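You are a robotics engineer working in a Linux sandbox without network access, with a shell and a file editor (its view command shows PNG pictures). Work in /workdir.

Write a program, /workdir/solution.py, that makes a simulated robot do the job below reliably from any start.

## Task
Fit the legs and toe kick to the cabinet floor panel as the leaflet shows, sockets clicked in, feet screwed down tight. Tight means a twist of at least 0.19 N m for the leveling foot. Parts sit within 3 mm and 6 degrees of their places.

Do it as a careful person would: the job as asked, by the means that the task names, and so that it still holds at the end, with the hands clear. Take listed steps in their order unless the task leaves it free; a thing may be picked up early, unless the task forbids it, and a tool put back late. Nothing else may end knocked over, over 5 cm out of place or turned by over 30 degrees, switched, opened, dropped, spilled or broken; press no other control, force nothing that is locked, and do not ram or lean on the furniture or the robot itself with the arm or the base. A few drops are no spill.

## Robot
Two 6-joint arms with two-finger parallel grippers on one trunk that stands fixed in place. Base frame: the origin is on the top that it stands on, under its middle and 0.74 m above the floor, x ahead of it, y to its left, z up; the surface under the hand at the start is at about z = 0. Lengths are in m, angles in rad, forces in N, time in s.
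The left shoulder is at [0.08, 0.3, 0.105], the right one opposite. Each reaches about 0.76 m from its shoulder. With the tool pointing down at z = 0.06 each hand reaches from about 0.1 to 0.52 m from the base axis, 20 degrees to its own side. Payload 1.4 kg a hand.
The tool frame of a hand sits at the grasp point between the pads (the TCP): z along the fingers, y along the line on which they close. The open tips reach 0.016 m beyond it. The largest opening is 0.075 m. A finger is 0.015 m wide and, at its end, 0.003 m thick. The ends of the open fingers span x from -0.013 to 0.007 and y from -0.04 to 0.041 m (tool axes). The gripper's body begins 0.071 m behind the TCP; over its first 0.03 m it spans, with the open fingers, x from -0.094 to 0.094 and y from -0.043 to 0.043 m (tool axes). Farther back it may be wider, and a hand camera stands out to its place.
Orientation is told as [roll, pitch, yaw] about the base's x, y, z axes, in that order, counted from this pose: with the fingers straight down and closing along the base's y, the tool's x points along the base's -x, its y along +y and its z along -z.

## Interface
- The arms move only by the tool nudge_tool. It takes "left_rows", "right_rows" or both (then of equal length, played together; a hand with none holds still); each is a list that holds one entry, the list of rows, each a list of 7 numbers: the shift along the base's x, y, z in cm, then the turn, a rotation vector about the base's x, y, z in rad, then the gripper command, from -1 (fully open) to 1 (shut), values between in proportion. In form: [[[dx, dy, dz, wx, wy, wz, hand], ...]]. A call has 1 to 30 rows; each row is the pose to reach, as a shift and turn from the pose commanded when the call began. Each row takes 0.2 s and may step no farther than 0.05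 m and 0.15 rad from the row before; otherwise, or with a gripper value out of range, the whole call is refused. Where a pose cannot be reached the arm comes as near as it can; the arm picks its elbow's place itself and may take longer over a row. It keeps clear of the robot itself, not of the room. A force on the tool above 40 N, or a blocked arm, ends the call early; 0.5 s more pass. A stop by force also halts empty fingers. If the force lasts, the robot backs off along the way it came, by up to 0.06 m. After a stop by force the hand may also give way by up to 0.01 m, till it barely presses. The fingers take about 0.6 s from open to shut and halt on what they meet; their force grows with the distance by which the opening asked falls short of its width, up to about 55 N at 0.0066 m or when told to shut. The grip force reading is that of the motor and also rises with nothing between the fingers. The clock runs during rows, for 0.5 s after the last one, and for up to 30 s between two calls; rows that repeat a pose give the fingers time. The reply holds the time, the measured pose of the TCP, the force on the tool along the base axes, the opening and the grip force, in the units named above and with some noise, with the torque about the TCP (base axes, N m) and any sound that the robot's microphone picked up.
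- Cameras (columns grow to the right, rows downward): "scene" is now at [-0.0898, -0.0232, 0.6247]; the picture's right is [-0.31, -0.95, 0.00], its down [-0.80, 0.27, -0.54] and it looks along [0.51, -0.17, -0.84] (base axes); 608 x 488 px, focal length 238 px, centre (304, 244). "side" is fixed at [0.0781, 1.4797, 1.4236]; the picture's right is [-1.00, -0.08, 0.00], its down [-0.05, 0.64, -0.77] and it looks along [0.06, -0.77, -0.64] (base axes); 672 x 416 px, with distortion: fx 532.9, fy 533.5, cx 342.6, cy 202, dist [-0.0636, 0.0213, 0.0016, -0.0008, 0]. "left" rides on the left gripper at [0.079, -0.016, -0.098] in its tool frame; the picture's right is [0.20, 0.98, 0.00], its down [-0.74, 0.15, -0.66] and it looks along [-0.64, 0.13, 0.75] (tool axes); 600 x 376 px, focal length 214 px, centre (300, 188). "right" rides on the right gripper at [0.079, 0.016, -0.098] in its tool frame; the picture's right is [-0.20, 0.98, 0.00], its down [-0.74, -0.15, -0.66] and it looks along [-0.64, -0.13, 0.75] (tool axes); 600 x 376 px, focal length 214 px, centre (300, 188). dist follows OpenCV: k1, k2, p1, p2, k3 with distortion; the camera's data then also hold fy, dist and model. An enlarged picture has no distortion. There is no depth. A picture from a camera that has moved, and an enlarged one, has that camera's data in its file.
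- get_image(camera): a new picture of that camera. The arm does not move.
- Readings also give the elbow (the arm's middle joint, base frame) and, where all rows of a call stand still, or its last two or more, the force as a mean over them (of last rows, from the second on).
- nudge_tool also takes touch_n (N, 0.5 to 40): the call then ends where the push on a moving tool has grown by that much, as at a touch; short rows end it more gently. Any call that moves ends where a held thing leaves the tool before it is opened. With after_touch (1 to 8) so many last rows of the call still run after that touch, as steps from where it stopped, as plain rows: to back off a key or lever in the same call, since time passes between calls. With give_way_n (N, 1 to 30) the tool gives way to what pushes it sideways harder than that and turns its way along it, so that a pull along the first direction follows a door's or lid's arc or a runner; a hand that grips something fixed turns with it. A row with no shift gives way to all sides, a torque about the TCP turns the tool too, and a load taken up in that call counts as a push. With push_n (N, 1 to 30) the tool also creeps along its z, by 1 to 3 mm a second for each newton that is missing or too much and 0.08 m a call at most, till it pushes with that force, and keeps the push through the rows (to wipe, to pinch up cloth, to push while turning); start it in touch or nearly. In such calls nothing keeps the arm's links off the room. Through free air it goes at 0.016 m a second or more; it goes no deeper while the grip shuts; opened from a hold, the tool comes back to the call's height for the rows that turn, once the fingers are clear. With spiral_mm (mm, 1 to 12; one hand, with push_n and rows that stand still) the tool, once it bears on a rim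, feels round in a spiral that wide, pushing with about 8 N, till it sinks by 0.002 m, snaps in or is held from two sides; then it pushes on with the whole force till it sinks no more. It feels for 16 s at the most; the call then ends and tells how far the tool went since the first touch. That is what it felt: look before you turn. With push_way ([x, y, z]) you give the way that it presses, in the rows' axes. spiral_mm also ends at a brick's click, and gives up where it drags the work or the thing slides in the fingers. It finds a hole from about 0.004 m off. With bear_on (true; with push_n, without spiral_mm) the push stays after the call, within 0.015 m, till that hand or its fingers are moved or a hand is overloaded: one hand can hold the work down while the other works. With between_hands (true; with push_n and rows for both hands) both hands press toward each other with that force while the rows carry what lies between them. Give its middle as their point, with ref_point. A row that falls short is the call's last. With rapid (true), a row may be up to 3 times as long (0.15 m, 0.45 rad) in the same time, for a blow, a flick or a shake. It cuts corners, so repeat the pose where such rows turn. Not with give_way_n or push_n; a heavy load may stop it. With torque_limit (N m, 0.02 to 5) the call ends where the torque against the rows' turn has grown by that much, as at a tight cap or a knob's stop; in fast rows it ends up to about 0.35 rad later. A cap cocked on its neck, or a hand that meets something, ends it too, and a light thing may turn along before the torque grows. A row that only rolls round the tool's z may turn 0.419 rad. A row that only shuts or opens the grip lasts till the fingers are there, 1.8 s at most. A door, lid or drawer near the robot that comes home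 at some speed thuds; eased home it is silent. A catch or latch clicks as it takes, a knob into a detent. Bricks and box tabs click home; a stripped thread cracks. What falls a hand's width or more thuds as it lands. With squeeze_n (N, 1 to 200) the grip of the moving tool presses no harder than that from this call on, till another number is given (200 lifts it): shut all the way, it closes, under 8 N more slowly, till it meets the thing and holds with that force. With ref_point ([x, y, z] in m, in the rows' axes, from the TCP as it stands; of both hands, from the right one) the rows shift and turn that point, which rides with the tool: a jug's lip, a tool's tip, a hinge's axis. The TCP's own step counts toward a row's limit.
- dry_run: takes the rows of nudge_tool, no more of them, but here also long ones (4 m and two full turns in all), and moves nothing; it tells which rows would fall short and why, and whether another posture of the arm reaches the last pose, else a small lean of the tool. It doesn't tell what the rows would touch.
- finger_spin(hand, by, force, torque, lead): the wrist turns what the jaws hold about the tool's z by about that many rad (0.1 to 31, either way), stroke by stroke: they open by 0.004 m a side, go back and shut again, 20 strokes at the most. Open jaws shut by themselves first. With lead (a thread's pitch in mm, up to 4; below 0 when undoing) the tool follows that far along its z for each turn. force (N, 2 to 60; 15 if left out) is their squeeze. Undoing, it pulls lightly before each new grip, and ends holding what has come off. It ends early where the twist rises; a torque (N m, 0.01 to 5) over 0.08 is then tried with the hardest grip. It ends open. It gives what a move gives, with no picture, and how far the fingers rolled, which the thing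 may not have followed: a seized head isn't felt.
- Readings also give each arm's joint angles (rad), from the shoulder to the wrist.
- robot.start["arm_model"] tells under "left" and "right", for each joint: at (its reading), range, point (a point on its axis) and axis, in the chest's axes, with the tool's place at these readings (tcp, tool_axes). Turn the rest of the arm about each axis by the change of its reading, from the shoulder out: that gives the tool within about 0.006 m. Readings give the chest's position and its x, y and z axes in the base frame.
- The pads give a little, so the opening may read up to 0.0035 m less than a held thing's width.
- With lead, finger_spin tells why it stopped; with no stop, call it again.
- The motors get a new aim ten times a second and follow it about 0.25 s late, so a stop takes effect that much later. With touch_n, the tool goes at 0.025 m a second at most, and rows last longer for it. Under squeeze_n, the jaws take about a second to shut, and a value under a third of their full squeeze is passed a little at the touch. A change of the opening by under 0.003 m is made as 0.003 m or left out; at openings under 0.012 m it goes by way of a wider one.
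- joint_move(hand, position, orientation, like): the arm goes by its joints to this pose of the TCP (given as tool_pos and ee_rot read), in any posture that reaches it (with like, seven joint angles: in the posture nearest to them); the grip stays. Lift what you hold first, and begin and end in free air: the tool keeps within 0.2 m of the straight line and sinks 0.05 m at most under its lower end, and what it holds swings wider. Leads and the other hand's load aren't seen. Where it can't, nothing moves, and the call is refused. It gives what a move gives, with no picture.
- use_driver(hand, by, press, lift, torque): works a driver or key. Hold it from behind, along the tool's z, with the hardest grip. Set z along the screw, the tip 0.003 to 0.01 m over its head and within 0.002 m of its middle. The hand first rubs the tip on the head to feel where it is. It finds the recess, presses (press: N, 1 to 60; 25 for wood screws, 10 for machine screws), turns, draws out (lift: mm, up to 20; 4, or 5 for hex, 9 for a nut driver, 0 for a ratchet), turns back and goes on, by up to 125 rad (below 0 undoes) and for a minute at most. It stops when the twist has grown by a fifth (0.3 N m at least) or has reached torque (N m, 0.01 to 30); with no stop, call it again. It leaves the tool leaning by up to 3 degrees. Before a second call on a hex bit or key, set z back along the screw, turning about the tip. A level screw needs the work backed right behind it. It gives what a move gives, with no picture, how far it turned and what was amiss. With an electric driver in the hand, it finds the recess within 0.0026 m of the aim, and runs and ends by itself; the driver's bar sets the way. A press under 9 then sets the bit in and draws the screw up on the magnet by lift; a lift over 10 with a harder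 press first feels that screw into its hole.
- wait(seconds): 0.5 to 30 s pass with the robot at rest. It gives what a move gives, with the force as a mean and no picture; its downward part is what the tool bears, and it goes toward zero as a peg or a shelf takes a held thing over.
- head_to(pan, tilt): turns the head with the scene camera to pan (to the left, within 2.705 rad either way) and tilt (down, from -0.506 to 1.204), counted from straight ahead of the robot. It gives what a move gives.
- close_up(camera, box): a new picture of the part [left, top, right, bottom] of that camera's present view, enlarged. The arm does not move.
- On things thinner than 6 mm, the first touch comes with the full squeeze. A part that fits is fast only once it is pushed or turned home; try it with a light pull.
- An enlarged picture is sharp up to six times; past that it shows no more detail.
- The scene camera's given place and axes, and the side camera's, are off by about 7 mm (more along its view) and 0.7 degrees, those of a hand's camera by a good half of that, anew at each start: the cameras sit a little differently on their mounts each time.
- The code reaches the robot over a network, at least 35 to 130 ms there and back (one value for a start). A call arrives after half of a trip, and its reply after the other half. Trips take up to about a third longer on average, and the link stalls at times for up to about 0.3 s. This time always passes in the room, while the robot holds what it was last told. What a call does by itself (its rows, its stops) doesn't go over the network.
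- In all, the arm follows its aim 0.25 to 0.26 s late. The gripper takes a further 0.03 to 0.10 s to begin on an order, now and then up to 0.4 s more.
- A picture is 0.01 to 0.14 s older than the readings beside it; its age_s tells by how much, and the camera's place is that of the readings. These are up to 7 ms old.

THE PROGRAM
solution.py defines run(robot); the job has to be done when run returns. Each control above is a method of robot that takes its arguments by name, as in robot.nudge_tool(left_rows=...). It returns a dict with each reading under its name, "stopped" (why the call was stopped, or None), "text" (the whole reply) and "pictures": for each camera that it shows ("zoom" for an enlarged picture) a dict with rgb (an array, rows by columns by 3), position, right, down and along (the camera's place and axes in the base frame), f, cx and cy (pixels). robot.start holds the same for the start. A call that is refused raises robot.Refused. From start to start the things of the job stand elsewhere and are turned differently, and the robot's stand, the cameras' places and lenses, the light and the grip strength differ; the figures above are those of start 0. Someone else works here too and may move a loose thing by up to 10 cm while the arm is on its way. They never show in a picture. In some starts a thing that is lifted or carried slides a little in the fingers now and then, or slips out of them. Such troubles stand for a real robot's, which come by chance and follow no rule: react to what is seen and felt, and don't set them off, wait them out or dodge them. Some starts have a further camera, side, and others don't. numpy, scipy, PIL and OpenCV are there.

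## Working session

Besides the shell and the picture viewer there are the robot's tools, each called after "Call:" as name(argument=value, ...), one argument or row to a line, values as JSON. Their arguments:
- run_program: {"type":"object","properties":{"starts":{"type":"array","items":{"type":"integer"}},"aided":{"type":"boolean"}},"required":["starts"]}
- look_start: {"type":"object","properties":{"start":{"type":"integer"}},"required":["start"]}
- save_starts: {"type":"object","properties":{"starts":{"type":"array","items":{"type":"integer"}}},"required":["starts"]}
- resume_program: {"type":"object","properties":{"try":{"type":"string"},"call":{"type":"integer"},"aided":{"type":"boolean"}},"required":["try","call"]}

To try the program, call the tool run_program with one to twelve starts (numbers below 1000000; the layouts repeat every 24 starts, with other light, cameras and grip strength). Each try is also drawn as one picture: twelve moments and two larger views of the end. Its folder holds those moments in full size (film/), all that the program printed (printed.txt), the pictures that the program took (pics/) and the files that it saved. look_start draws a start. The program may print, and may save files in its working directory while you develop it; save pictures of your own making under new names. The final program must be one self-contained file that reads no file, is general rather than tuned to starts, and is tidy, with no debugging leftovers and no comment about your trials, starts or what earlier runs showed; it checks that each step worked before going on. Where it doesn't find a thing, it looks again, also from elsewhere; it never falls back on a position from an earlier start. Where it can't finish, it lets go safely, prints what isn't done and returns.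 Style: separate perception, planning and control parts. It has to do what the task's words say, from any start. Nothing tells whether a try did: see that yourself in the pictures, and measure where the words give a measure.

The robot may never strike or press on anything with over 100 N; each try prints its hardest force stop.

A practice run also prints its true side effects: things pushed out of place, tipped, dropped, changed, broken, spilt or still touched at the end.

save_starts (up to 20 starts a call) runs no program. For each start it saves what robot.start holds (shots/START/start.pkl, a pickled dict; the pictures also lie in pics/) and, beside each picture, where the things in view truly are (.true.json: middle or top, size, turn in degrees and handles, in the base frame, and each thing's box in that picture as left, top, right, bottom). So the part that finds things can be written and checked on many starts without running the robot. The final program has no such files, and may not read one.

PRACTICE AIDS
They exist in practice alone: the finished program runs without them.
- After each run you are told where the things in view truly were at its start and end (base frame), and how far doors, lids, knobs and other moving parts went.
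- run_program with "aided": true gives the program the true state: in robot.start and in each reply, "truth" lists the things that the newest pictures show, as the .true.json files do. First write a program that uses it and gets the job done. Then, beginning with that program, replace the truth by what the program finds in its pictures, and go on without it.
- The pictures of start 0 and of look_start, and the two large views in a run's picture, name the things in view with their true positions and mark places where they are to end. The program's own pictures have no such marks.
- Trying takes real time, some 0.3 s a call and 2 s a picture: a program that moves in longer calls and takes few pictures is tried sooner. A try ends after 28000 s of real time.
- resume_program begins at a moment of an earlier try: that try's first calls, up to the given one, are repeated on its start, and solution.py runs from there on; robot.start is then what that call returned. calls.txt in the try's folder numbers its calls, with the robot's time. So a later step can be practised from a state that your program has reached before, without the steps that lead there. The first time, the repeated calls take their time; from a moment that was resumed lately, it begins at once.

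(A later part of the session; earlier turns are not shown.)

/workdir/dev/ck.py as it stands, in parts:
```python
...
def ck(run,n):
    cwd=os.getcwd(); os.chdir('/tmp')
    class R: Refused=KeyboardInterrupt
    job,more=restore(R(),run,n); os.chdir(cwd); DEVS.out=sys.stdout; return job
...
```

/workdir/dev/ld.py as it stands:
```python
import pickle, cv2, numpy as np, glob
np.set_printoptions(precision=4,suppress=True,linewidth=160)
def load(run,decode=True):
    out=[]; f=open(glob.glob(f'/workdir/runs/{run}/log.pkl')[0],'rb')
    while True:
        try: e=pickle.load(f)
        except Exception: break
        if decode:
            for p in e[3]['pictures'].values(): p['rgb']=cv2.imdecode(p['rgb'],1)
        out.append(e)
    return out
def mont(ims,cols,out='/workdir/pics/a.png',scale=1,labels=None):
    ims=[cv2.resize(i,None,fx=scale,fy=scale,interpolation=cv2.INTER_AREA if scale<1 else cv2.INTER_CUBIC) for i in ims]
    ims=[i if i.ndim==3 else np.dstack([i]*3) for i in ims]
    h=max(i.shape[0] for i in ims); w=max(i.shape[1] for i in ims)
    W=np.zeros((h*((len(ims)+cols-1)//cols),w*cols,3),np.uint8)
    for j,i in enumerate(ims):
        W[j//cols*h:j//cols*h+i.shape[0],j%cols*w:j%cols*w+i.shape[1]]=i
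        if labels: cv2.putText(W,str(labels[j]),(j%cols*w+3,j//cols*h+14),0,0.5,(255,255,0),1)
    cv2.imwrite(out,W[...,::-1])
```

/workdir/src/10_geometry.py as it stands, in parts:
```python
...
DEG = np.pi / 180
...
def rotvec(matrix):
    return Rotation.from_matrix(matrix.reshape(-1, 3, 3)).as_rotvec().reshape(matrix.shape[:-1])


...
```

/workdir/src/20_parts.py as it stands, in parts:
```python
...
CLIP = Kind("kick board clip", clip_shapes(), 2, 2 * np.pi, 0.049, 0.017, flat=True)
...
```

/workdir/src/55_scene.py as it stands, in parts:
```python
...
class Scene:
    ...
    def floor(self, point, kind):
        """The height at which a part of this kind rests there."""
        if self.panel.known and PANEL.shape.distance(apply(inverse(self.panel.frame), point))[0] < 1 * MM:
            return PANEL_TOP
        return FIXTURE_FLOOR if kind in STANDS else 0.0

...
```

```bash
cd /workdir && cat src/70_control.py && sed -n 1,175p src/20_parts.py
```

```text
# ======================================================================================
# Control: one arm
# ======================================================================================

USUAL_TRAIL = np.r_[3 * MM * Z, 0, 0, 0]
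TRAIL_STEP = np.repeat([8 * MM, 1.5 * DEG], 3)


class Arm:
    """Moves one arm.  Its joints are springs with friction: they trail their aims, and push as far as these lead."""

    STIFFNESS = np.array([80, 80, 80, 10, 10, 10])
    SHAKE = np.outer([1, 0, -0.8, 0, 0.6, 0, -0.4, 0], [0.010, 0, 0, 0, 0.018, 0.016])

    def __init__(self, robot, scene, hand):
        self.robot, self.scene, self.hand, self.model = robot, scene, hand, scene.arms[hand]
        self.chain, self.aim = self.model.chain, self.model.angles
        self.grip, self.load, self.heard, self.adrift = -1.0, None, "", False
        self.trail, self.twist = USUAL_TRAIL, 0.0

    def take(self, reply):
        rotation = Rotation.from_euler("xyz", reply[self.hand + "_ee_rot"]).as_matrix() @ TOOL_DOWN
        self.model.read(self.chain.backward(pose(rotation, reply[self.hand + "_tool_pos"])))
        self.model.opening, self.twist = reply[self.hand + "_width"], reply[self.hand + "_ft_torque"][2]
        self.heard += " ".join(line for line in reply["text"].splitlines() if line.startswith("heard"))
        self.reply = reply  #DEV

    def rows(self, aims):
        steps = difference(self.chain.forward(aims), self.chain.forward(self.aim)) * np.repeat([100, 1], 3)
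        return {self.hand + "_rows": [np.c_[steps, np.full(len(steps), self.grip)].tolist()]}

    def can_reach(self, tool, rise, force):
        """Asks the robot, where the hand gets near its body, whether it will come down to this pose and push there."""
        postures = self.model.postures(raised(tool, np.array([0, -0.02, rise])))
        postures = np.vstack([postures, postures[-1] + 2 * self.SHAKE[[0, 2]]])
        postures = np.vstack([postures, self.pushing(tool, 1.1 * force)]) if force else postures
        space = Space(self.scene, self.hand, MAX_OPENING, alone=True)
        for posture in postures[space.own_gap(*arm_spheres(self.model, postures, space.on_tool)) < 0.025]:
            if "no clear posture" in self.robot.dry_run(**self.rows(np.linspace(self.aim, posture, 9)[1:]))["text"]:
                self.scene.refusals[self.hand].append(postures[0])
                note("REFUSED", self.hand, tool[:3, 3], postures[0])  #DEV
                return False
        return True

    def send(self, aims, grip=None):
        """Plays a row for each aim, and more where the step to it is too long."""
        aims, self.grip = self.spaced(aims, 0.045, at_least=1), self.grip if grip is None else grip
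        for batch in np.array_split(aims, 1 + (len(aims) - 1) // 30):
            reply = self.robot.nudge_tool(**self.rows(batch))
            self.take(reply)
            note_move(self, None)  #DEV
            short = re.search(r"out of reach.*?\(row (\d+): (.*?);", reply["text"])
            if reply["stopped"]:
                self.aim, self.adrift = self.model.angles, True
                raise Stopped(reply["stopped"])
            if short:
                reached, refused = np.vstack([self.aim, batch])[int(short[1]) - 1:][:2]
                self.aim, self.adrift = (reached + refused) / 2, True
                self.scene.refusals[self.hand].append(self.model.angles)
                self.anchor(reached)
                raise Stopped(short[2])
            self.aim = batch[-1]

    def anchor(self, angles):
        """Rows count from the pose last commanded.  After a stop that is unknown, so this commands one outright."""
        tool = self.chain.forward(angles)
        orientation = Rotation.from_matrix(tool[:3, :3] @ TOOL_DOWN).as_euler("xyz")
        with contextlib.suppress(self.robot.Refused):
            self.take(self.robot.joint_move(hand=self.hand, position=tool[:3, 3].tolist(),
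                                            orientation=orientation.tolist(), like=np.insert(angles, 2, 0.0).tolist()))
            self.aim, self.adrift = angles, False
            note_move(self, "ANCHOR")  #DEV

    def spaced(self, aims, pace, at_least=0):
        """Aims along straight moves of the joints through these, with the tool going at most so far in a row."""
        fine = np.vstack([self.aim] + [np.linspace(a, b, 9)[1:] for a, b in zip([self.aim, *aims], aims)])
        tools = self.chain.forward(fine)
        steps = difference(tools[1:], tools[:-1])
        rows = np.maximum(length(steps[:, :3]) / pace, length(steps[:, 3:]) / 0.135).reshape(-1, 8) + 1e-9
        if at_least:
            rows *= np.ceil(rows.sum(axis=1, keepdims=True)) / rows.sum(axis=1, keepdims=True)
        rows = np.r_[0, np.cumsum(rows)]
        marks = np.linspace(0, rows[-1], 1 + max(1, int(np.ceil(rows[-1] - 1e-6))))[1:]
        return np.transpose([np.interp(marks, rows, joint) for joint in fine.T])

    def postures(self, tools):
        postures = self.model.postures(tools)
        if not np.isfinite(postures).all() or self.chain.slack(postures).min() < -0.1:
            raise Setback("out of reach")
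        return postures

    def travel(self, goal, extra=(), opening=None):
        """Goes round the obstacles to a posture."""
        space = Space(self.scene, self.hand, max(self.model.opening, opening or 0), self.load, extra=extra, slide=SLIDE)
        for via in space.path(goal, self.scene.random):
            self.send(self.spaced([via], 0.035), None if opening is None else grip_command(opening))
        if self.adrift:
            self.anchor(self.model.angles)

    def move(self, tool, pace=0.015):
        """Moves the tool straight to a pose."""
        start = self.model.frame
        step = difference(tool, start)
        shares = np.linspace(0, 1, 2 + int(length(step[:3]) / 0.015 + length(step[3:]) / 0.2))[1:]
        self.send(self.spaced(self.postures(nudged(start, np.outer(shares, step))), pace))

    def rise(self, height):
        self.move(raised(self.model.frame, height))

    def get_clear(self):
        """Rises, as far as the arm can, till the hand and its load are off everything.

        Where the robot's own body was in the way, it rises outward.
        """
        cornered = remoteness(self.model.angles[None], self.scene.refusals[self.hand])[0] < 0.1
        outward = np.r_[self.model.frame[:2, 3] - self.chain.base, 0]
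        heights = np.arange(0.024 * cornered, 0.081, 0.008)
        tools = pose(np.eye(3), np.outer(heights, Z + cornered * outward / length(outward))) @ self.model.frame
        postures = self.model.postures(tools)
        gaps = Space(self.scene, self.hand, self.model.opening, self.load, alone=True).clearances(postures).min(axis=1)
        reachable = np.minimum.accumulate(self.chain.slack(postures)) > 0
        best = np.argmax(np.minimum(gaps, 0.012) * reachable + reachable + (gaps < 0.012) * 0.01 * heights)
        if heights[best] and reachable[best]:
            self.move(raised(tools[best], 2 * MM))

    def descend(self, tool, height=0.02, free=True):
        """Comes straight down on a pose from so high above it, and returns by how much it missed.

        A fading shake at the top frees the joints that hardly turn on the way down.  If the way is free, how far
        the tool trails is learnt for the next time.
        """
        aimed = nudged(tool, -self.trail)
        way = self.postures(raised(aimed, np.linspace(height, 0, 2 + int(height / 0.008))))
        below = (aimed[2, 3] + height - self.model.frame[2, 3]) > 0.008
        lift = [self.postures(raised(self.model.frame, 0.008))] if below else []
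        self.send(np.vstack([*lift, way[0], way[0] + self.SHAKE, way[1:]]))
        miss = difference(self.model.frame, tool)
        learnt = free * np.clip(np.repeat([0.7, 0.5], 3) * miss, -TRAIL_STEP, TRAIL_STEP)
        self.trail = np.clip(self.trail + learnt, -2 * TRAIL_STEP, 2 * TRAIL_STEP)
        return miss

    def lower(self, tool):
        """Carries a downward stroke on to a pose."""
        heights = np.linspace(self.model.frame[2, 3] - tool[2, 3], 0, 5)[1:]
        self.send(self.postures(raised(nudged(tool, -self.trail), heights)))

    def pushing(self, tools, force, sideways=np.zeros(3)):
        """Aims at which the tool, held at these poses, pushes down with this force and so much sideways."""
        postures = self.postures(tools)
        tool, axes, joints = self.chain.frames(postures)
        levers = np.cross(axes, apply(tool, [self.load.pose.value[:3, 3] if self.load else PAD]) - joints)
        push = sideways - np.multiply.outer(force, Z)
        return postures + (levers @ push[..., None])[..., 0] / self.STIFFNESS

    def holds(self, kind):
        return -5 * MM < self.model.opening - kind.width < 2.5 * MM

    def set_grip(self, command):
        self.send(np.array([self.aim] * 2), command)

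    def look(self, zoom_on=None):
        """A picture from this hand's camera; enlarged, if points in the room are given to zoom on."""
        if zoom_on is None:
            return View(self.scene, self.hand, self.robot.get_image(camera=self.hand)["pictures"][self.hand])
        whole = self.robot.start["pictures"][self.hand]
        size = np.array(whole["rgb"].shape[1::-1])
        points = apply(inverse(self.model.frame @ self.model.mount.value), zoom_on)
        pixels = points[:, :2] / points[:, 2:] * whole["f"] + (whole["cx"], whole["cy"])
        half = size / 2 * np.clip(((np.ptp(pixels, axis=0) + 20) / size).max(), 0.3, 1.0)
        middle = np.clip((pixels.min(axis=0) + pixels.max(axis=0)) / 2, half, size - half)
        box = np.r_[middle - half, middle + half].astype(int).tolist()
        return View(self.scene, self.hand, self.robot.close_up(camera=self.hand, box=box)["pictures"]["zoom"])


def grip_command(opening):
    return float(np.clip(1 - 2 * opening / MAX_OPENING, -1, 1))


# ======================================================================================
# The parts, the fixtures and the gripper.  A part's origin is the middle of its underside.
# ======================================================================================

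PANEL_TOP = 0.018
HOLES = [(0.055, 0.135), (0.055, -0.135), (-0.075, 0.135), (-0.075, -0.135)]  # kick side first
SOCKET_SPIGOT, SOCKET_FLANGE_TOP, SOCKET_HEIGHT = 0.010, 0.014, 0.038
BARREL = SOCKET_HEIGHT - SOCKET_FLANGE_TOP
FLANGE_TOP = PANEL_TOP + SOCKET_FLANGE_TOP - SOCKET_SPIGOT  # of a fitted socket, over the table
CLIP_SLOT, CLIP_FLOOR, CLIP_HEIGHT = 0.0438, 0.003, 0.030
RING_RADIUS, RING_HEIGHT = 0.0245, 0.022
POST_SPIGOT, POST_SHOULDER, POST_HEIGHT = 0.025, 0.082, 0.106
FOOT_HUB, FOOT_HEIGHT = 0.028, 0.040
THREAD_LENGTH, THREAD_PITCH = 0.009, 0.003
BOARD_LENGTH, BOARD_THICKNESS, BOARD_HEIGHT = 0.380, 0.012, 0.076
FIXTURE_FLOOR, STAND_DEPTH = 0.004, 0.020
BOARD_PLAY = 15 * DEG  # how far the board can tip in its stands
SHEET_RISE = np.array([0.149, 0.0, 0.262])
FINGER_TIP = 0.019
PAD = np.array([-0.003, 0.0, 0.006])


def turned_shape(steps, rims, extra_edges=(), extra_solids=()):
    """A stack of cylinders (radius, low, high) with visible rims (radius, height)."""
    cylinders = [Cylinder(*step) for step in steps]
    edges = [circle_edge(radius, z, int(12 + 1200 * radius)) for radius, z in rims]
    return Shape(cylinders + list(extra_solids), edges + list(extra_edges), cylinders)


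def socket_shapes():
    steps = [(0.0165, 0, SOCKET_SPIGOT), (0.027, SOCKET_SPIGOT, SOCKET_FLANGE_TOP),
             (0.020, SOCKET_FLANGE_TOP, SOCKET_HEIGHT)]
    rims = [(0.0163, 0), (0.027, 0.0098), (0.027, 0.0138), (0.0201, 0.0138), (0.0201, SOCKET_HEIGHT)]
    bore = loop_edge(ring(0.0143, SOCKET_HEIGHT, 6), 2.5 * MM)
    return turned_shape(steps, rims, [bore]), turned_shape(steps, rims)


def clip_shapes():
    steps, rims = [(RING_RADIUS, 0, RING_HEIGHT)], [(RING_RADIUS, 0), (RING_RADIUS, RING_HEIGHT), (0.0206, RING_HEIGHT)]
    near, far, wall, half = 0.0335, 0.053, 0.003, 0.016
    solids = [Box(0.02, near, -0.008, 0.008, 0, 0.022), Box(near, far, -half, half, 0, CLIP_FLOOR),
              Box(near, near + wall, -half, half, 0, 0.029), Box(far - wall, far, -half, half, 0, 0.029)]
    edges = [line_edge((x, -half, z), (x, half, z), 3 * MM)
             for x, z in [(near, CLIP_HEIGHT), (far, CLIP_HEIGHT), (far, 0), (far - wall, CLIP_FLOOR)]]
    for side in (-1, 1):
        edges += [line_edge((x, side * half, CLIP_FLOOR), (x, side * half, 0.026))
                  for x in (near, near + wall, far - wall, far)]
        edges += [line_edge((near, side * half, 0), (far, side * half, 0)),
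                  line_edge((0.025, side * 0.008, 0.022), (near, side * 0.008, 0.022))]
    return turned_shape(steps, rims, edges, solids), turned_shape(steps, rims)


def post_shapes():
    steps = [(0.018, POST_SPIGOT, POST_SHOULDER - MM), (0.0057, POST_SHOULDER, POST_HEIGHT - MM)]
    rims = [(0.018, 0.0252), (0.018, POST_SHOULDER - MM), (0.017, POST_SHOULDER), (0.0049, POST_HEIGHT)]
    corners = ring(0.0139, 0.0, 6)
    spigot = [loop_edge(corners, 2.5 * MM)] + [line_edge(c, c + 0.02 * Z, 3 * MM) for c in corners]
    whole = turned_shape(steps, rims, spigot, [Cylinder(0.0119, 0, POST_SPIGOT)])
    return whole, turned_shape(steps, rims)


def foot_shapes():
    shape = turned_shape([(0.018, 0, FOOT_HUB), (0.027, FOOT_HUB, FOOT_HEIGHT - 1.5 * MM)],
                         [(0.0178, 0), (0.027, FOOT_HUB), (0.0261, FOOT_HEIGHT)])
    return shape, shape


def board_shapes():
    inset = 0.22 * MM  # its eased edges make it look a little smaller than it is
    half_thickness, half_length = BOARD_THICKNESS / 2 - inset, BOARD_LENGTH / 2 - inset
    box = Box(-half_thickness, half_thickness, -half_length, half_length, inset, BOARD_HEIGHT - inset)
    shape = Shape([box], [box.edges()])
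    return shape, shape


def panel_shapes():
    box = Box(-0.12, 0.12, -0.19, 0.19, 0, PANEL_TOP)
    label = loop_edge(rectangle(0.0992, 0.119, -0.1, 0.1, PANEL_TOP))
    holes = [circle_edge(0.0173, PANEL_TOP, 36, hole) for hole in HOLES]
    return Shape([box], [loop_edge(box.corners[4:]), label] + holes), Shape([box], [label])


def leaflet_shapes():
    """The leaflet's stand; its origin is the middle of the sheet's lower edge and it leans toward +x."""
    sheet = 0.002 * Z + np.outer([-0.21, 0.21, 0.21, -0.21], Y) + np.outer([0, 0, 1, 1], SHEET_RISE)
    shape = Shape([Solid(np.vstack([sheet, rectangle(0.002, 0.19, -0.21, 0.21, 0)]))], [loop_edge(sheet, 6 * MM)])
    return shape, shape


class Kind:
    """What is known of a sort of part.

    The probe is the share of its shape that looks the same however the part is turned; the period is the turn
    after which all of it does.  It is gripped across this width and at this height; rise is how far the hand
    keeps above it, or it above its seat, to be clear.  It is pushed home with one of the forces after the other.
    A flat part doesn't show how it is tilted to a camera that looks straight down on it.
    """

    def __init__(self, name, shapes, count, period, width=None, grip_height=None, rise=0.045, forces=(12, 20),
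                 flat=False):
        self.name, self.count, self.period, self.flat = name, count, period, flat
        self.shape, self.probe = shapes
        self.width, self.grip_height, self.rise, self.forces = width, grip_height, rise, forces


SOCKET = Kind("leg socket", socket_shapes(), 4, np.pi / 3, 0.040, 0.032, forces=(28, 33, 37))
CLIP = Kind("kick board clip", clip_shapes(), 2, 2 * np.pi, 0.049, 0.017, flat=True)
POST = Kind("leg post", post_shapes(), 4, np.pi / 3, 0.036, 0.066, rise=0.065)
FOOT = Kind("leveling foot", foot_shapes(), 4, 10 * DEG, 0.054, 0.034, rise=0.038, forces=(7, 12), flat=True)
BOARD = Kind("toe kick board", board_shapes(), 1, np.pi, BOARD_THICKNESS, 0.055, forces=(8, 12))
PANEL = Kind("floor panel", panel_shapes(), 1, 2 * np.pi)
LEAFLET = Kind("leaflet", leaflet_shapes(), 1, 2 * np.pi)
KINDS = (PANEL, BOARD, LEAFLET, SOCKET, CLIP, POST, FOOT)

STANDS = {POST: Shape([Cylinder(0.044, -FIXTURE_FLOOR, 0.016)]),
          BOARD: Shape([Box(-0.027, 0.027, y - 0.03, y + 0.03, -FIXTURE_FLOOR, STAND_DEPTH) for y in (-0.12, 0.12)])}
MAST = Shape([Cylinder(0.055, 0, 0.1), Cylinder(0.04, 0.1, 0.6)])
ARM_BASE = Shape([Cylinder(0.055, -0.1, 0.15), Box(-0.044, 0.044, -0.107, 0.107, -0.1, 0.03)])
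TABLE = Shape([Box(-1, 1, -1, 1, -0.1, 0)])
RACK = Box(-0.1, 1, -1, -0.565, 0, 1)  # at the table's right-hand end; this and the bounds are told from the panel
SURROUNDINGS = Shape([RACK, Box(-1, 1, -1, -0.66, 0, 1), Box(-1, 1, 0.8, 1, 0, 1), Box(-1, -0.48, -1, 1, 0, 1)])
UNSEEN = Shape([Box(-1, 1, -1, 1, -1, 0.12)])

ENDS = np.array([0, np.pi])
BOARD_END = Box(-BOARD_THICKNESS / 2, BOARD_THICKNESS / 2, BOARD_LENGTH / 2 - 0.04, BOARD_LENGTH / 2, 0, BOARD_HEIGHT)

FINGER_TINT = np.array([1.1, 1.0, 0.88])  # their grey in the workshop's warm light
FINGER_SECTIONS = [(FINGER_TIP, -0.004, 0.003), (-0.008, -0.029, 0.007), (-0.033, -0.05, 0.017),
                   (-0.05, -0.071, 0.024), (-0.071, -0.089, 0.024)]  # height, back edge, thickness
FINGER_OUTLINE = np.array([(-28.6, 0.7, -9.4), (-5.7, -0.1, 15.1), (5.0, 1.9, 18.8), (5.1, 7.6, -12.3),
                           (5.5, 22.1, -47.6)]) * MM


def finger_shape(side):
    """The finger on the tool's +y or -y side, with the origin on its pad."""
    cuts = [rectangle(back, 0.006, 0, side * thickness, z) for z, back, thickness in FINGER_SECTIONS]
    return Shape([Solid(np.vstack(pair)) for pair in zip(cuts, cuts[1:])])


def finger_edges(opening, eye):
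    """The outlines of both fingers as the hand's camera sees them, in the tool's axes about the eye."""
    edges = []
    for side in (-1, 1):
        outline = FINGER_OUTLINE * (1, side, 1) + side * opening / 2 * Y - eye
        outline = outline if side * outline[0, 1] > 4 * MM else outline[2:]
        edges += [line_edge(a, b, 2 * MM) for a, b in zip(outline, outline[1:])]
    return Shape([], edges)


def finger_patches(opening):
    """Points in the tool's frame on the faces of both fingers that the hand's camera sees."""
    heights = np.linspace(-0.02, -0.045, 8)
    front = [(0.0055, 0.003 - share * (0.3 * z + 0.004), z) for z in heights for share in (0, 0.5, 1)]
    inner = [(x, 0, z) for z in heights for x in (0, -0.007, -0.014)]
    return np.vstack([np.multiply(front + inner, (1, side, 1)) + side * opening / 2 * Y for side in (-1, 1)])


def hand_spheres(opening):
    """Centres in the tool's frame and radii of spheres that fill the fingers, the gripper's body and the camera."""
    finger = [(0.016, 0.0025, (-0.003, 0.004)), (0.006, 0.003, (-0.011, 0.003)),
              (-0.004, 0.004, (-0.02, -0.009, 0.002)), (-0.017, 0.006, (-0.029, -0.015, 0.0)),
              (-0.033, 0.0095, (-0.04, -0.022, -0.004)), (-0.052, 0.013, (-0.056, -0.034, -0.007)),
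              (-0.065, 0.011, (-0.08,))]
    camera = [(0.083, -0.105), (0.055, -0.125), (0.02, -0.135)]
    spheres = [(x, side * (opening / 2 + 0.9 * r), z, r) for z, r, xs in finger for x in xs for side in (-1, 1)]
    spheres += [(x, y, -0.087, 0.023) for x in (-0.073, -0.044, -0.015) for y in (-0.027, 0, 0.027)]
    spheres += [(-0.044, 0, z, 0.036) for z in (-0.12, -0.15, -0.18)]
    spheres += [(x, y, z, 0.021) for x, z in camera for y in (-0.014, 0.014)]
    return np.array(spheres)


FINGERS = {side: finger_shape(side) for side in (-1, 1)}
PALM = Shape([Box(-0.094, 0.007, -0.05, 0.05, -0.11, -0.062)])
```

```bash
cd /workdir && sed -n 220,236p runs/083_start1091/out.txt | cut -c1-300; echo; sed -n 258,275p runs/083_start1091/out.txt | cut -c1-300; echo;  sed -n 330,346p runs/083_start1091/out.txt | cut -c1-300; ls runs/083_start1091 runs/083_start1091/pics | head -30; cat dev/v.py; cat dev/hooks.py
```

```text
[62 170s] TIP left [0.25 0.03 0.04] [-0.01 -0.04  0.02] 3.9637784080423457
[63 171s]   move left t 133.1 tool [238.8  26.3 109.6] lead [ -3  11 -11  -8  -9 -16] F [-1.7, 2.9, -1.2] T [0.06, -0.01, 0.1] w 0.012  
[64 175s]   move left t 137.9 tool [265.2  72.  104. ] lead [  410   133  -238   -14    44 -2361] F [3.2, -2.6, 1.0] T [0.03, -0.06, -0.09] w 0.012  
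[65 176s]     track floor panel q 0.86 n 260 s 6.9 d 0.23 [300  28   1] True err [ 0.4 -1.5  0.6] yaw -0.7 tilt 0/0.2
[65 176s]     track kick board clip q 0.71 n 120 s 4.9 d 0.18 [251  33  41] True err [ 0.3 -2.1 -1.3] yaw 89.0 tilt 90/90.1
[66 177s]     track kick board clip q 0.77 n 121 s 2.3 d 0.18 [251  32  41] True err [ 0.2 -2.9 -1. ] yaw 89.2 tilt 90/90.2
[66 177s] top [0.78 0.41 0.47 0.56]
[67 180s]   move left t 141.5 tool [262.5  73.3  81.9] lead [  3 -12 -89 103   3  -2] F [1.2, 0.1, 4.0] T [0.05, 0.1, -0.01] w 0.012  
[68 182s]   move left t 144.5 tool [262.7  73.   63.2] lead [ -1 -12 -45  67  -1   0] F [2.2, -1.2, 2.0] T [0.13, 0.1, 0.01] w 0.012  
[69 185s]   move left t 147.5 tool [249.3  24.9  87.8] lead [-150  -18  143  -75    2 -151] F [-4.2, 3.8, -2.4] T [-0.09, -0.06, -0.06] w 0.012  
[70 186s]   move left t 148.2 tool [250.6  31.1  83.4] lead [ 22   9 -32  14   6  25] F [2.5, -3.3, 1.5] T [0.0, 0.06, 0.08] w 0.012  
[71 187s]   move left t 149.6 tool [249.8  31.6 120.8] lead [  -7    5  145 -170    4   -6] F [-0.2, 0.5, -2.8] T [-0.04, -0.03, 0.04] w 0.012  
[72 188s]     track floor panel q 0.83 n 260 s 1.7 d 0.25 [299  27   1] True err [-0.8 -2.5  1. ] yaw -0.9 tilt 0/0.1
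[72 188s]     track kick board clip q 0.25 n 80 s 23.7 d 0.23 [255  36  18] False err [-1.7 -8.3 -7.1] yaw -80.6 tilt 90/0.0
[73 190s]     track kick board clip q 0.17 n 77 s 25.3 d 0.23 [257  37  18] False err [-0.1 -7.8 -7. ] yaw -80.6 tilt 90/0.0
[73 190s] SETBACK the kick board clip is not where it was 
[73 190s] checkpoint 73 []

[75 197s] TIP left [0.25 0.03 0.04] [-0.02 -0.04  0.02] 4.070597693326391
[76 201s]   move left t 159.3 tool [296.3 180.2 170.1] lead [ -3 -10  -6   4   9  -7] F [1.8, -1.6, -1.5] T [-0.09, 0.01, 0.01] w 0.0118  
[77 205s]   move left t 163.3 tool [268.5  67.9 109.9] lead [  -54  -120  -173   145   176 -2237] F [4.8, -1.9, 2.6] T [0.0, 0.09, -0.07] w 0.0118  
[78 206s]     track floor panel q 0.88 n 260 s 4.5 d 0.23 [298  27   1] True err [-2.2 -3.2  0.6] yaw -1.0 tilt 0/0.1
[78 206s]     track kick board clip q 0.69 n 130 s 3.5 d 0.19 [249  26  42] True err [-0.3 -2.4 -0.7] yaw 89.1 tilt 90/89.9
[79 207s]     track kick board clip q 0.75 n 130 s 2.4 d 0.19 [250  26  42] True err [ 0.1 -2.5 -0.5] yaw 89.1 tilt 90/90.0
[79 207s] top [0.77 0.44 0.44 0.56]
[80 209s]   move left t 167.0 tool [268.7  65.3  84. ] lead [ -1  -8 -87 106  -3  -2] F [3.2, -2.6, 2.3] T [0.06, 0.06, 0.0] w 0.0118  
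[81 212s]   move left t 170.0 tool [267.9  65.4  62.3] lead [  0 -14 -53  72  -2   3] F [1.2, -0.6, 2.3] T [0.05, 0.01, -0.01] w 0.0118  
[82 216s]   move left t 173.0 tool [246.3  18.1  88.3] lead [-155    1  121  -77    2 -153] F [-5.5, 5.5, -2.4] T [-0.09, -0.1, -0.06] w 0.0118  
[83 217s]   move left t 173.8 tool [250.1  24.   85.9] lead [ 25  10 -24  18   4  23] F [0.7, -3.1, 2.4] T [0.03, 0.03, 0.01] w 0.0118  
[84 218s]   move left t 175.2 tool [250.1  24.1 123. ] lead [  -5    5  152 -166    3   -8] F [-0.1, -0.6, -2.2] T [-0.03, -0.05, -0.01] w 0.0118  
[85 219s]     track floor panel q 0.84 n 260 s 1.6 d 0.26 [299  27   1] True err [-1.2 -2.6  1.3] yaw -1.0 tilt 0/0.1
[85 219s]     track kick board clip q 0.88 n 91 s 3.0 d 0.23 [234  -1  17] True err [-2.8 -4.3 -0.5] yaw 14.1 tilt 0/0.0
[86 220s]     track kick board clip q 0.84 n 91 s 6.7 d 0.23 [235  -1  17] True err [-2.3 -4.1 -0.5] yaw 14.1 tilt 0/0.1
[86 220s] spin kick board clip -16 [0.97 0.  ]
[86 220s]     track kick board clip q 0.81 n 164 s 3.2 d 0.23 [235  -1  17] True err [-0.4 -1.  -0.6] yaw -0.6 tilt 0/0.0
[86 220s] AFTER {'name': 'kick board clip', 'centre': [0.224, 0.009, 0.033], 'size': [0.049, 0.076, 0.03], 'yaw': 52.0, 'tilt': 0, 'foot_top_z': [0.018, 0.048]}

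[105 283s] TIP left [0.32 0.1  0.04] [ 0.01 -0.04  0.02] 4.256175443213126
[106 288s]   move left t 220.2 tool [103.4  67.8 180. ] lead [ 3 -6  5 -3  4  0] F [0.6, -0.1, 2.3] T [0.02, 0.05, -0.01] w 0.012  
[107 291s]   move left t 224.6 tool [315.  145.7 107.2] lead [  950  -525   141  -139    84 -1522] F [-3.2, -0.1, -0.3] T [0.06, -0.03, -0.02] w 0.012  
[108 292s]     track floor panel q 0.90 n 244 s 2.7 d 0.23 [299  28   1] True err [-0.5 -2.4  1.2] yaw -0.8 tilt 0/0.1
[108 292s]     track kick board clip q 0.71 n 122 s 5.1 d 0.18 [319 101  42] True err [ 0.6 -2.  -0.2] yaw 88.6 tilt 90/90.3
[109 293s]     track kick board clip q 0.68 n 122 s 2.0 d 0.18 [320 101  42] True err [ 0.7 -2.2 -0.1] yaw 88.6 tilt 90/90.3
[109 293s] top [0.78 0.36 0.44 0.52]
[110 296s]   move left t 228.3 tool [315.9 144.5  82.3] lead [  3 -14 -90 105   4  -3] F [0.1, -0.5, 3.2] T [0.02, 0.1, 0.02] w 0.012  
[111 299s]   move left t 231.3 tool [315.5 144.2  62.9] lead [  2 -16 -45  63  -1   4] F [0.4, -0.3, 1.5] T [0.02, 0.12, 0.04] w 0.012  
[112 303s]   move left t 234.3 tool [320.9  93.   89.9] lead [-144  -39  173  -92    1 -148] F [-3.2, 2.7, -1.1] T [-0.07, -0.05, -0.04] w 0.012  
[113 304s]   move left t 235.1 tool [320.1  98.2  85.5] lead [ 18  13 -32  18   6  18] F [1.7, -2.1, 1.0] T [-0.04, 0.07, 0.05] w 0.012  
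[114 306s]   move left t 236.5 tool [319.3  97.5 123.3] lead [ -12    4  152 -169    6  -12] F [-1.2, 1.1, -3.5] T [-0.04, -0.05, -0.04] w 0.012  
[115 306s]     track floor panel q 0.90 n 259 s 1.6 d 0.24 [299  28   1] True err [-1.1 -2.4  1.4] yaw -0.9 tilt 0/0.1
[115 306s]     track kick board clip q 0.63 n 125 s 2.7 d 0.24 [234  -2  18] True err [-0.8 -1.8 -0.3] yaw -0.4 tilt 0/0.1
[115 307s]     track kick board clip q 0.14 n 79 s 10.6 d 0.24 [315  59   0] False err [ -6.6 -55.  -25. ] yaw -79.9 tilt 90/0.0
[116 308s]     track kick board clip q 0.07 n 79 s 6.8 d 0.24 [319  61   0] False err [ -1.8 -52.5 -25. ] yaw -79.9 tilt 90/0.0
[116 308s] SETBACK the kick board clip is not where it was 
runs/083_start1091:
calls.txt
ck_0.pkl
ck_101.pkl
ck_116.pkl
ck_129.pkl
ck_144.pkl
ck_155.pkl
ck_20.pkl
ck_39.pkl
ck_55.pkl
ck_73.pkl
ck_86.pkl
film
film.png
log.pkl
out.txt
pics
printed.txt
solution.py

runs/083_start1091/pics:
000_left.json
000_left.png
000_right.json
000_right.png
000_scene.json
000_scene.png
000_side.json
000_side.png
import sys; from ld import *
L=load(sys.argv[1]); ns=[int(a) for a in sys.argv[3:]]
P=[(e[0],list(e[3]['pictures'].values())[0]['rgb']) for e in L if e[1] in('get_image','close_up') and (not ns or e[0] in ns)]
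c=int(sys.argv[2]); mont([p[1] for p in P],c,scale=min(1,2.7/c),labels=[p[0] for p in P])

# ---------------- dev hooks ----------------
import pickle, time
class DEVS: out=None; truth=[]; n=0; draw=None; t0=time.time(); log=None
class Logged:
    def __init__(s,robot):
        s.r=robot; s.start=robot.start; s.Refused=robot.Refused; DEVS.t0=time.time()
        DEVS.log=open('log.pkl','wb'); DEVS.out=open('out.txt','w'); s.dump('start',{},robot.start,0)
        np.set_printoptions(precision=2,suppress=True,linewidth=190)
    def dump(s,name,kw,r,dt):
        d=dict(r); d['pictures']={c:{k:(v if k!='rgb' else cv2.imencode('.jpg',v,[1,97,cv2.IMWRITE_JPEG_SAMPLING_FACTOR,cv2.IMWRITE_JPEG_SAMPLING_FACTOR_444])[1]) for k,v in p.items()} for c,p in (r.get('pictures') or {}).items()}
        if r.get('truth'): DEVS.truth=r['truth']
        pickle.dump((DEVS.n,name,kw,d,dt),DEVS.log); DEVS.log.flush()
    def __getattr__(s,name):
        if name.startswith('__') or name=='r': raise AttributeError(name)
        def f(**kw):
            t=time.time(); DEVS.n+=1; r=getattr(s.r,name)(**kw); s.dump(name,kw,r,time.time()-t); return r
        return f
def note(*a): print("[%d %.0fs]"%(DEVS.n,time.time()-DEVS.t0),*a,file=DEVS.out,flush=True)
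NAMES={'floor panel':('base floor','cabinet floor panel')}
def truth_of(kind,frame):
    c=apply(frame,kind.shape.middle)[0]
    ts=[t for t in DEVS.truth if t['name'] in NAMES.get(kind.name,(kind.name,))]
    if not ts: return ''
    t=min(ts,key=lambda t:length(np.array(t['centre'])-c))
    return 'err %s yaw %.1f tilt %s/%.1f'%(np.round(1e3*(c-t['centre']),1),wrapped(heading(frame)/DEG-90-t['yaw'],min(180,kind.period/DEG)),t.get('tilt'),lean(frame)/DEG)
def note_fit(tag,view,thing,m,extra,frame=None):
    if m is None: return note('   ',tag,thing.kind.name,None)
    W=view.camera@m.frame
    if tag!='try' or m.quality>0.35: note('   ',tag,thing.kind.name,'q %.2f n %d s %.1f'%(m.quality,m.count,m.surprise),'d %.2f'%length(m.frame[:3,3]),np.round(1e3*W[:3,3]).astype(int),extra,truth_of(thing.kind,W))
    if DEVS.draw: DEVS.draw(tag,view,thing,m,extra)
def note_scene(scene):
    note('missing',[t.kind.name for t in scene.missing()])
def note_move(arm,opt):
    r=arm.reply; h=arm.hand
    note('  move',h,'t %.1f'%r['t'],'tool',np.round(1e3*arm.model.frame[:3,3],1),'lead',np.round(1e3*(arm.aim-arm.model.angles)).astype(int),'F',r[h+'_contact_force'],'T',r[h+'_ft_torque'],'w',r[h+'_width'],opt or '',('STOP '+r['stopped'][11:75]) if r['stopped'] else '',*[l for l in r['text'].split('\n') if not l.startswith(('left','right','chest','head','t:','stopped','truth'))])
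POST_STAND,BOARD_STAND=STANDS[POST],STANDS[BOARD]
def _names():
    g=globals(); d={id(v):k for k,v in g.items() if isinstance(v,(type,Kind,Shape)) and getattr(v,'__module__',None)==Kind.__module__}
    return d
def checkpoint(job,**more):
    names=_names()
    class P(pickle.Pickler):
        def persistent_id(s,o):
            if isinstance(o,Logged): return 'ROBOT'
            if isinstance(o,Picture): return 'PICTURE'
            return names.get(id(o))
    with open('ck_%d.pkl'%DEVS.n,'wb') as f: P(f).dump((job,more,DEVS.n,job.arms['left'].robot.start['pictures']['left']['f']))
    note('checkpoint',DEVS.n,list(more))
def restore(robot,run,n):
    start=pickle.load(open('/workdir/runs/%s/log.pkl'%run,'rb'))[3]
    for p in start['pictures'].values(): p['rgb']=cv2.imdecode(p['rgb'],1)
    class R:
        def __getattr__(s,k): return start if k=='start' else getattr(robot,k)
    lg=Logged(R())
    class U(pickle.Unpickler):
        def persistent_load(s,k): return lg if k=='ROBOT' else Picture.of(start['pictures']['right']) if k=='PICTURE' else globals()[k]
    job,more,DEVS.n,_=U(open('/workdir/runs/%s/ck_%d.pkl'%(run,n),'rb')).load()
    if not hasattr(job.scene,'site'): job.scene.site=shift(*job.scene.panel.frame[:2,3]) if job.scene.panel.known else shift(x=.27)
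    return job,more
def wrench(arm):
    h=arm.hand; W=np.r_[arm.reply[h+'_contact_force'],arm.reply[h+'_ft_torque']]
    tool,axes,joints=arm.chain.frames(arm.model.angles); J=np.c_[np.cross(axes,tool[:3,3]-joints),axes]
    return J@W
def true_near(kind,p):
    ts=[t for t in DEVS.truth if t['name'] in NAMES.get(kind.name,(kind.name,))]
    return min(ts,key=lambda t:length(np.array(t['centre'])-p)) if ts else None
def refresh(job):
    old=job.seats; job.seats=leaflet_seats(); job.scene.drags=getattr(job.scene,'drags',0)
    for t in job.scene.things: t.dropped_at=getattr(t,'dropped_at',None)
    if not hasattr(job.scene,'footholds'): job.scene.footholds=[a.chain.base for a in job.scene.arms.values()]+[h[1][:2] for h in job.scene.hunches if h[0] in (PANEL,BOARD,LEAFLET)]+[t.frame[:2,3] for t in job.scene.known()]
    for a,b in zip(old,job.seats): b.part,b.done,b.unchecked_by=a.part,a.done,getattr(a,'unchecked_by',None)
def go_on(robot,run,n):
    job,more=restore(robot,run,n); refresh(job)
    for seat in job.seats:
        if not seat.done:
            if not job.persist(lambda: job.complete(seat)): break
    job.persist(job.withdraw,4); print([s.kind.name for s in job.seats if not s.done])
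def true_board():
    for t in DEVS.truth:
        if t['name'] in NAMES['floor panel']: DEVS.panel=np.array(t['centre'])
    b=[t for t in DEVS.truth if t['name']==BOARD.name]
    return 'TRUE %s %s'%(np.round(1e3*(np.array(b[0]['centre'])-getattr(DEVS,'panel',0))-(98.8,0,54),1),b[0].get('tilt')) if b else ''
```

```bash
cd /workdir/dev && cat ck.py ed.py | head -80; grep -n "def scan_patches" -A28 ../src/40_vision.py; grep -n "floor(" ../src/*.py
```

```text
# offline access to a checkpoint:  from ck import *; job=ck('035_start9',268)
import sys,glob,json,pickle,os,builtins,__main__
from ld import *
exec(''.join(open(f).read() for f in sorted(glob.glob('/workdir/src/*.py'))+['/workdir/dev/hooks.py']))
def ck(run,n):
    cwd=os.getcwd(); os.chdir('/tmp')
    class R: Refused=KeyboardInterrupt
    job,more=restore(R(),run,n); os.chdir(cwd); DEVS.out=sys.stdout; return job
def why(space,tools,rise):
    flat=tools.reshape(-1,4,4); P=space.arm.postures(raised(flat,np.array([[0],[.5],[1]])*rise))
    sl=space.arm.chain.slack(P); g=space.clearances(P.reshape(-1,6)).reshape(3,len(flat),-1)
    return P,sl,g
class Done(BaseException): pass
def replay(run,n,upto,draw=None,patch=None):
    """runs the job from checkpoint n on the logged replies"""
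    L={e[0]:e for e in load(run,False) if n<e[0]<=upto}
    class R:
        Refused=KeyboardInterrupt
        def __getattr__(s,k):
            def f(**kw):
                while DEVS.n in L and L[DEVS.n][1]!=k and k in('get_image','close_up'): 
                    e=L[DEVS.n]; [a.take(e[3]) for a in job.arms.values() if e[1]=='nudge_tool']; DEVS.n+=1
                if DEVS.n not in L: raise Done
                if L[DEVS.n][1]!=k:
                    DEVS.n-=1; j=max(i for i in L if i<=DEVS.n and L[i][1]=='nudge_tool'); return L[j][3] if k!='dry_run' else {'text':''}
                d=dict(L[DEVS.n][3]); d['pictures']={c:dict(p,rgb=cv2.imdecode(p['rgb'],1)) for c,p in d['pictures'].items()}; return d
            return f
    os.chdir('/tmp'); job,more=restore(R(),run,n); DEVS.out=sys.stdout; DEVS.draw=draw
    try:
        for seat in job.seats:
            if not seat.done: job.persist(lambda: job.complete(seat))
    except Done: pass
    return job
def overlay(view,shape,frame,thing=None,scale=2,crop=True):
    fit=view.fit(shape,thing); e=fit.edges(frame,10**4); px=view.picture.pixels(apply(frame,e[:,:3])); ag=view.picture.agreement(frame[None],e,1.0)[0]
    im=cv2.resize((255*(view.picture.rgb/255)**.55).astype(np.uint8),None,fx=scale,fy=scale,interpolation=cv2.INTER_CUBIC)
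    for p,a in zip(px,ag): cv2.circle(im,tuple(np.round(((p+.5)*scale-.5)*16).astype(int)),20,(0,255,0) if a>.4 else (255,0,0),-1,cv2.LINE_AA,4)
    if crop and len(px):
        lo=np.maximum((px.min(0)-20)*scale,0).astype(int); hi=((px.max(0)+20)*scale).astype(int); im=im[lo[1]:hi[1],lo[0]:hi[0]]
    return im
def rep(f,*pairs):
    import glob
    p=glob.glob('/workdir/src/%s*'%f)[0] if not f.startswith('/') else f; s=open(p).read()
    for a,b in zip(pairs[::2],pairs[1::2]):
        assert s.count(a)==1,(s.count(a),a)
        s=s.replace(a,b)
    open(p,'w').write(s)
def cut(f,start,end,new):
    import glob
    p=glob.glob('/workdir/src/%s*'%f)[0]; s=open(p).read()
    assert s.count(start)==1,(s.count(start),start)
    a=s.index(start); b=s.index(end,a+1) if end else len(s)
    open(p,'w').write(s[:a]+new+s[b:])
242:def scan_patches(fit, camera, rests, centres, size):
243-    """Poses in the room, best first, at which the shape may lie in one of its resting poses on square patches."""
244-    view, found = inverse(camera), []
245-    offsets = np.arange(-size / 2, size / 2, 2.5 * MM)
246-    grid = pose(position=np.array(list(itertools.product(offsets, offsets, [0.0]))))
247-    for centre, rest in itertools.product(centres, rests):
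248-        middle = shift(*centre) @ rest
249-        edges = fit.shape.edges_from((inverse(middle) @ camera)[:3, 3])
250-        edges = edges[::1 + len(edges) // 70]
251-        scores = fit.picture.agreement(view @ grid @ middle, edges, 1.5).mean(axis=1)
252-        if scores.max() > 0.25:
253-            found.append((scores.max(), grid[scores.argmax()] @ middle))
254-    return [frame for _, frame in sorted(found, key=lambda item: -item[0])]
255-
256-
257-def scan_lines(fit, camera, rails, inside):
258-    """Poses in the room, best first, that lay a long level edge of the shape on a straight line in the picture.
259-
260-    A rail is a resting pose that puts such an edge along the y axis, with that edge's height.
261-    """
262-    view, found = inverse(camera), []
263-    slides = pose(position=np.outer(np.arange(-0.2, 0.2, 4 * MM), Y))
264-    for line, (rest, height) in itertools.product(fit.picture.straight_lines(36)[:70], rails):
265-        ends = on_plane(fit.picture, camera, line, height)
266-        run, middle = ends[1] - ends[0], ends.mean(axis=0)
267-        if not inside(middle) or length(run) > 0.45:
268-            continue
269-        for sense in (-1, 1):
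270-            rail = shift(*middle[:2]) @ spin(np.arctan2(-sense * run[0], sense * run[1]))
../src/55_scene.py:55:    def floor(self, point, kind):
../src/55_scene.py:320:        centres = [cell + self.scene.floor(cell, kind) * Z for cell in cells]
../src/55_scene.py:322:        frames = [shift(*frame[:2, 3], self.scene.floor(frame[:3, 3] * (1, 1, 0), kind)) for frame in frames]
../src/55_scene.py:334:            on_floor = [cell + self.scene.floor(cell, CLIP) * Z for cell in near]
../src/80_job.py:316:        clip.put(None, standing(slid, self.scene.floor(slid[:3, 3] * (1, 1, 0), CLIP)), lying(6 * MM, 2 * DEG))
```

```bash
cd /workdir/dev && cat > t1.py <<'E'
from ck import *
for run,n in (('083_start1091',116),('083_start1091',55),('083_start1043',95)):
    try: job=ck(run,n)
    except Exception as e: print(run,n,e); continue
    f=job.scene.panel.frame
    print(run,n,np.round(1e3*f[:3,3],2),np.round(rotvec(f[:3,:3])/DEG,2),[job.scene.floor(np.array([x,y,0]),CLIP) for x,y in((.315,.059),(.38,.14),(.22,-.1))])
E
python t1.py; ls ../runs/083_start1043 | grep ck_
```

```text
083_start1091 116 [298.77  27.36   1.03] [ 0.02 -0.09 -0.95] [0.0, 0.0, 0.018]
083_start1091 55 [298.7   28.04   0.04] [-0.13 -0.06 -0.92] [0.018, 0.018, 0.018]
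083_start1043 95 [304.55  24.55   1.23] [-0.   -0.08 -1.03] [0.0, 0.0, 0.0]
ck_0.pkl
ck_142.pkl
ck_157.pkl
ck_167.pkl
ck_179.pkl
ck_183.pkl
ck_21.pkl
ck_37.pkl
ck_51.pkl
ck_64.pkl
ck_79.pkl
ck_95.pkl
```

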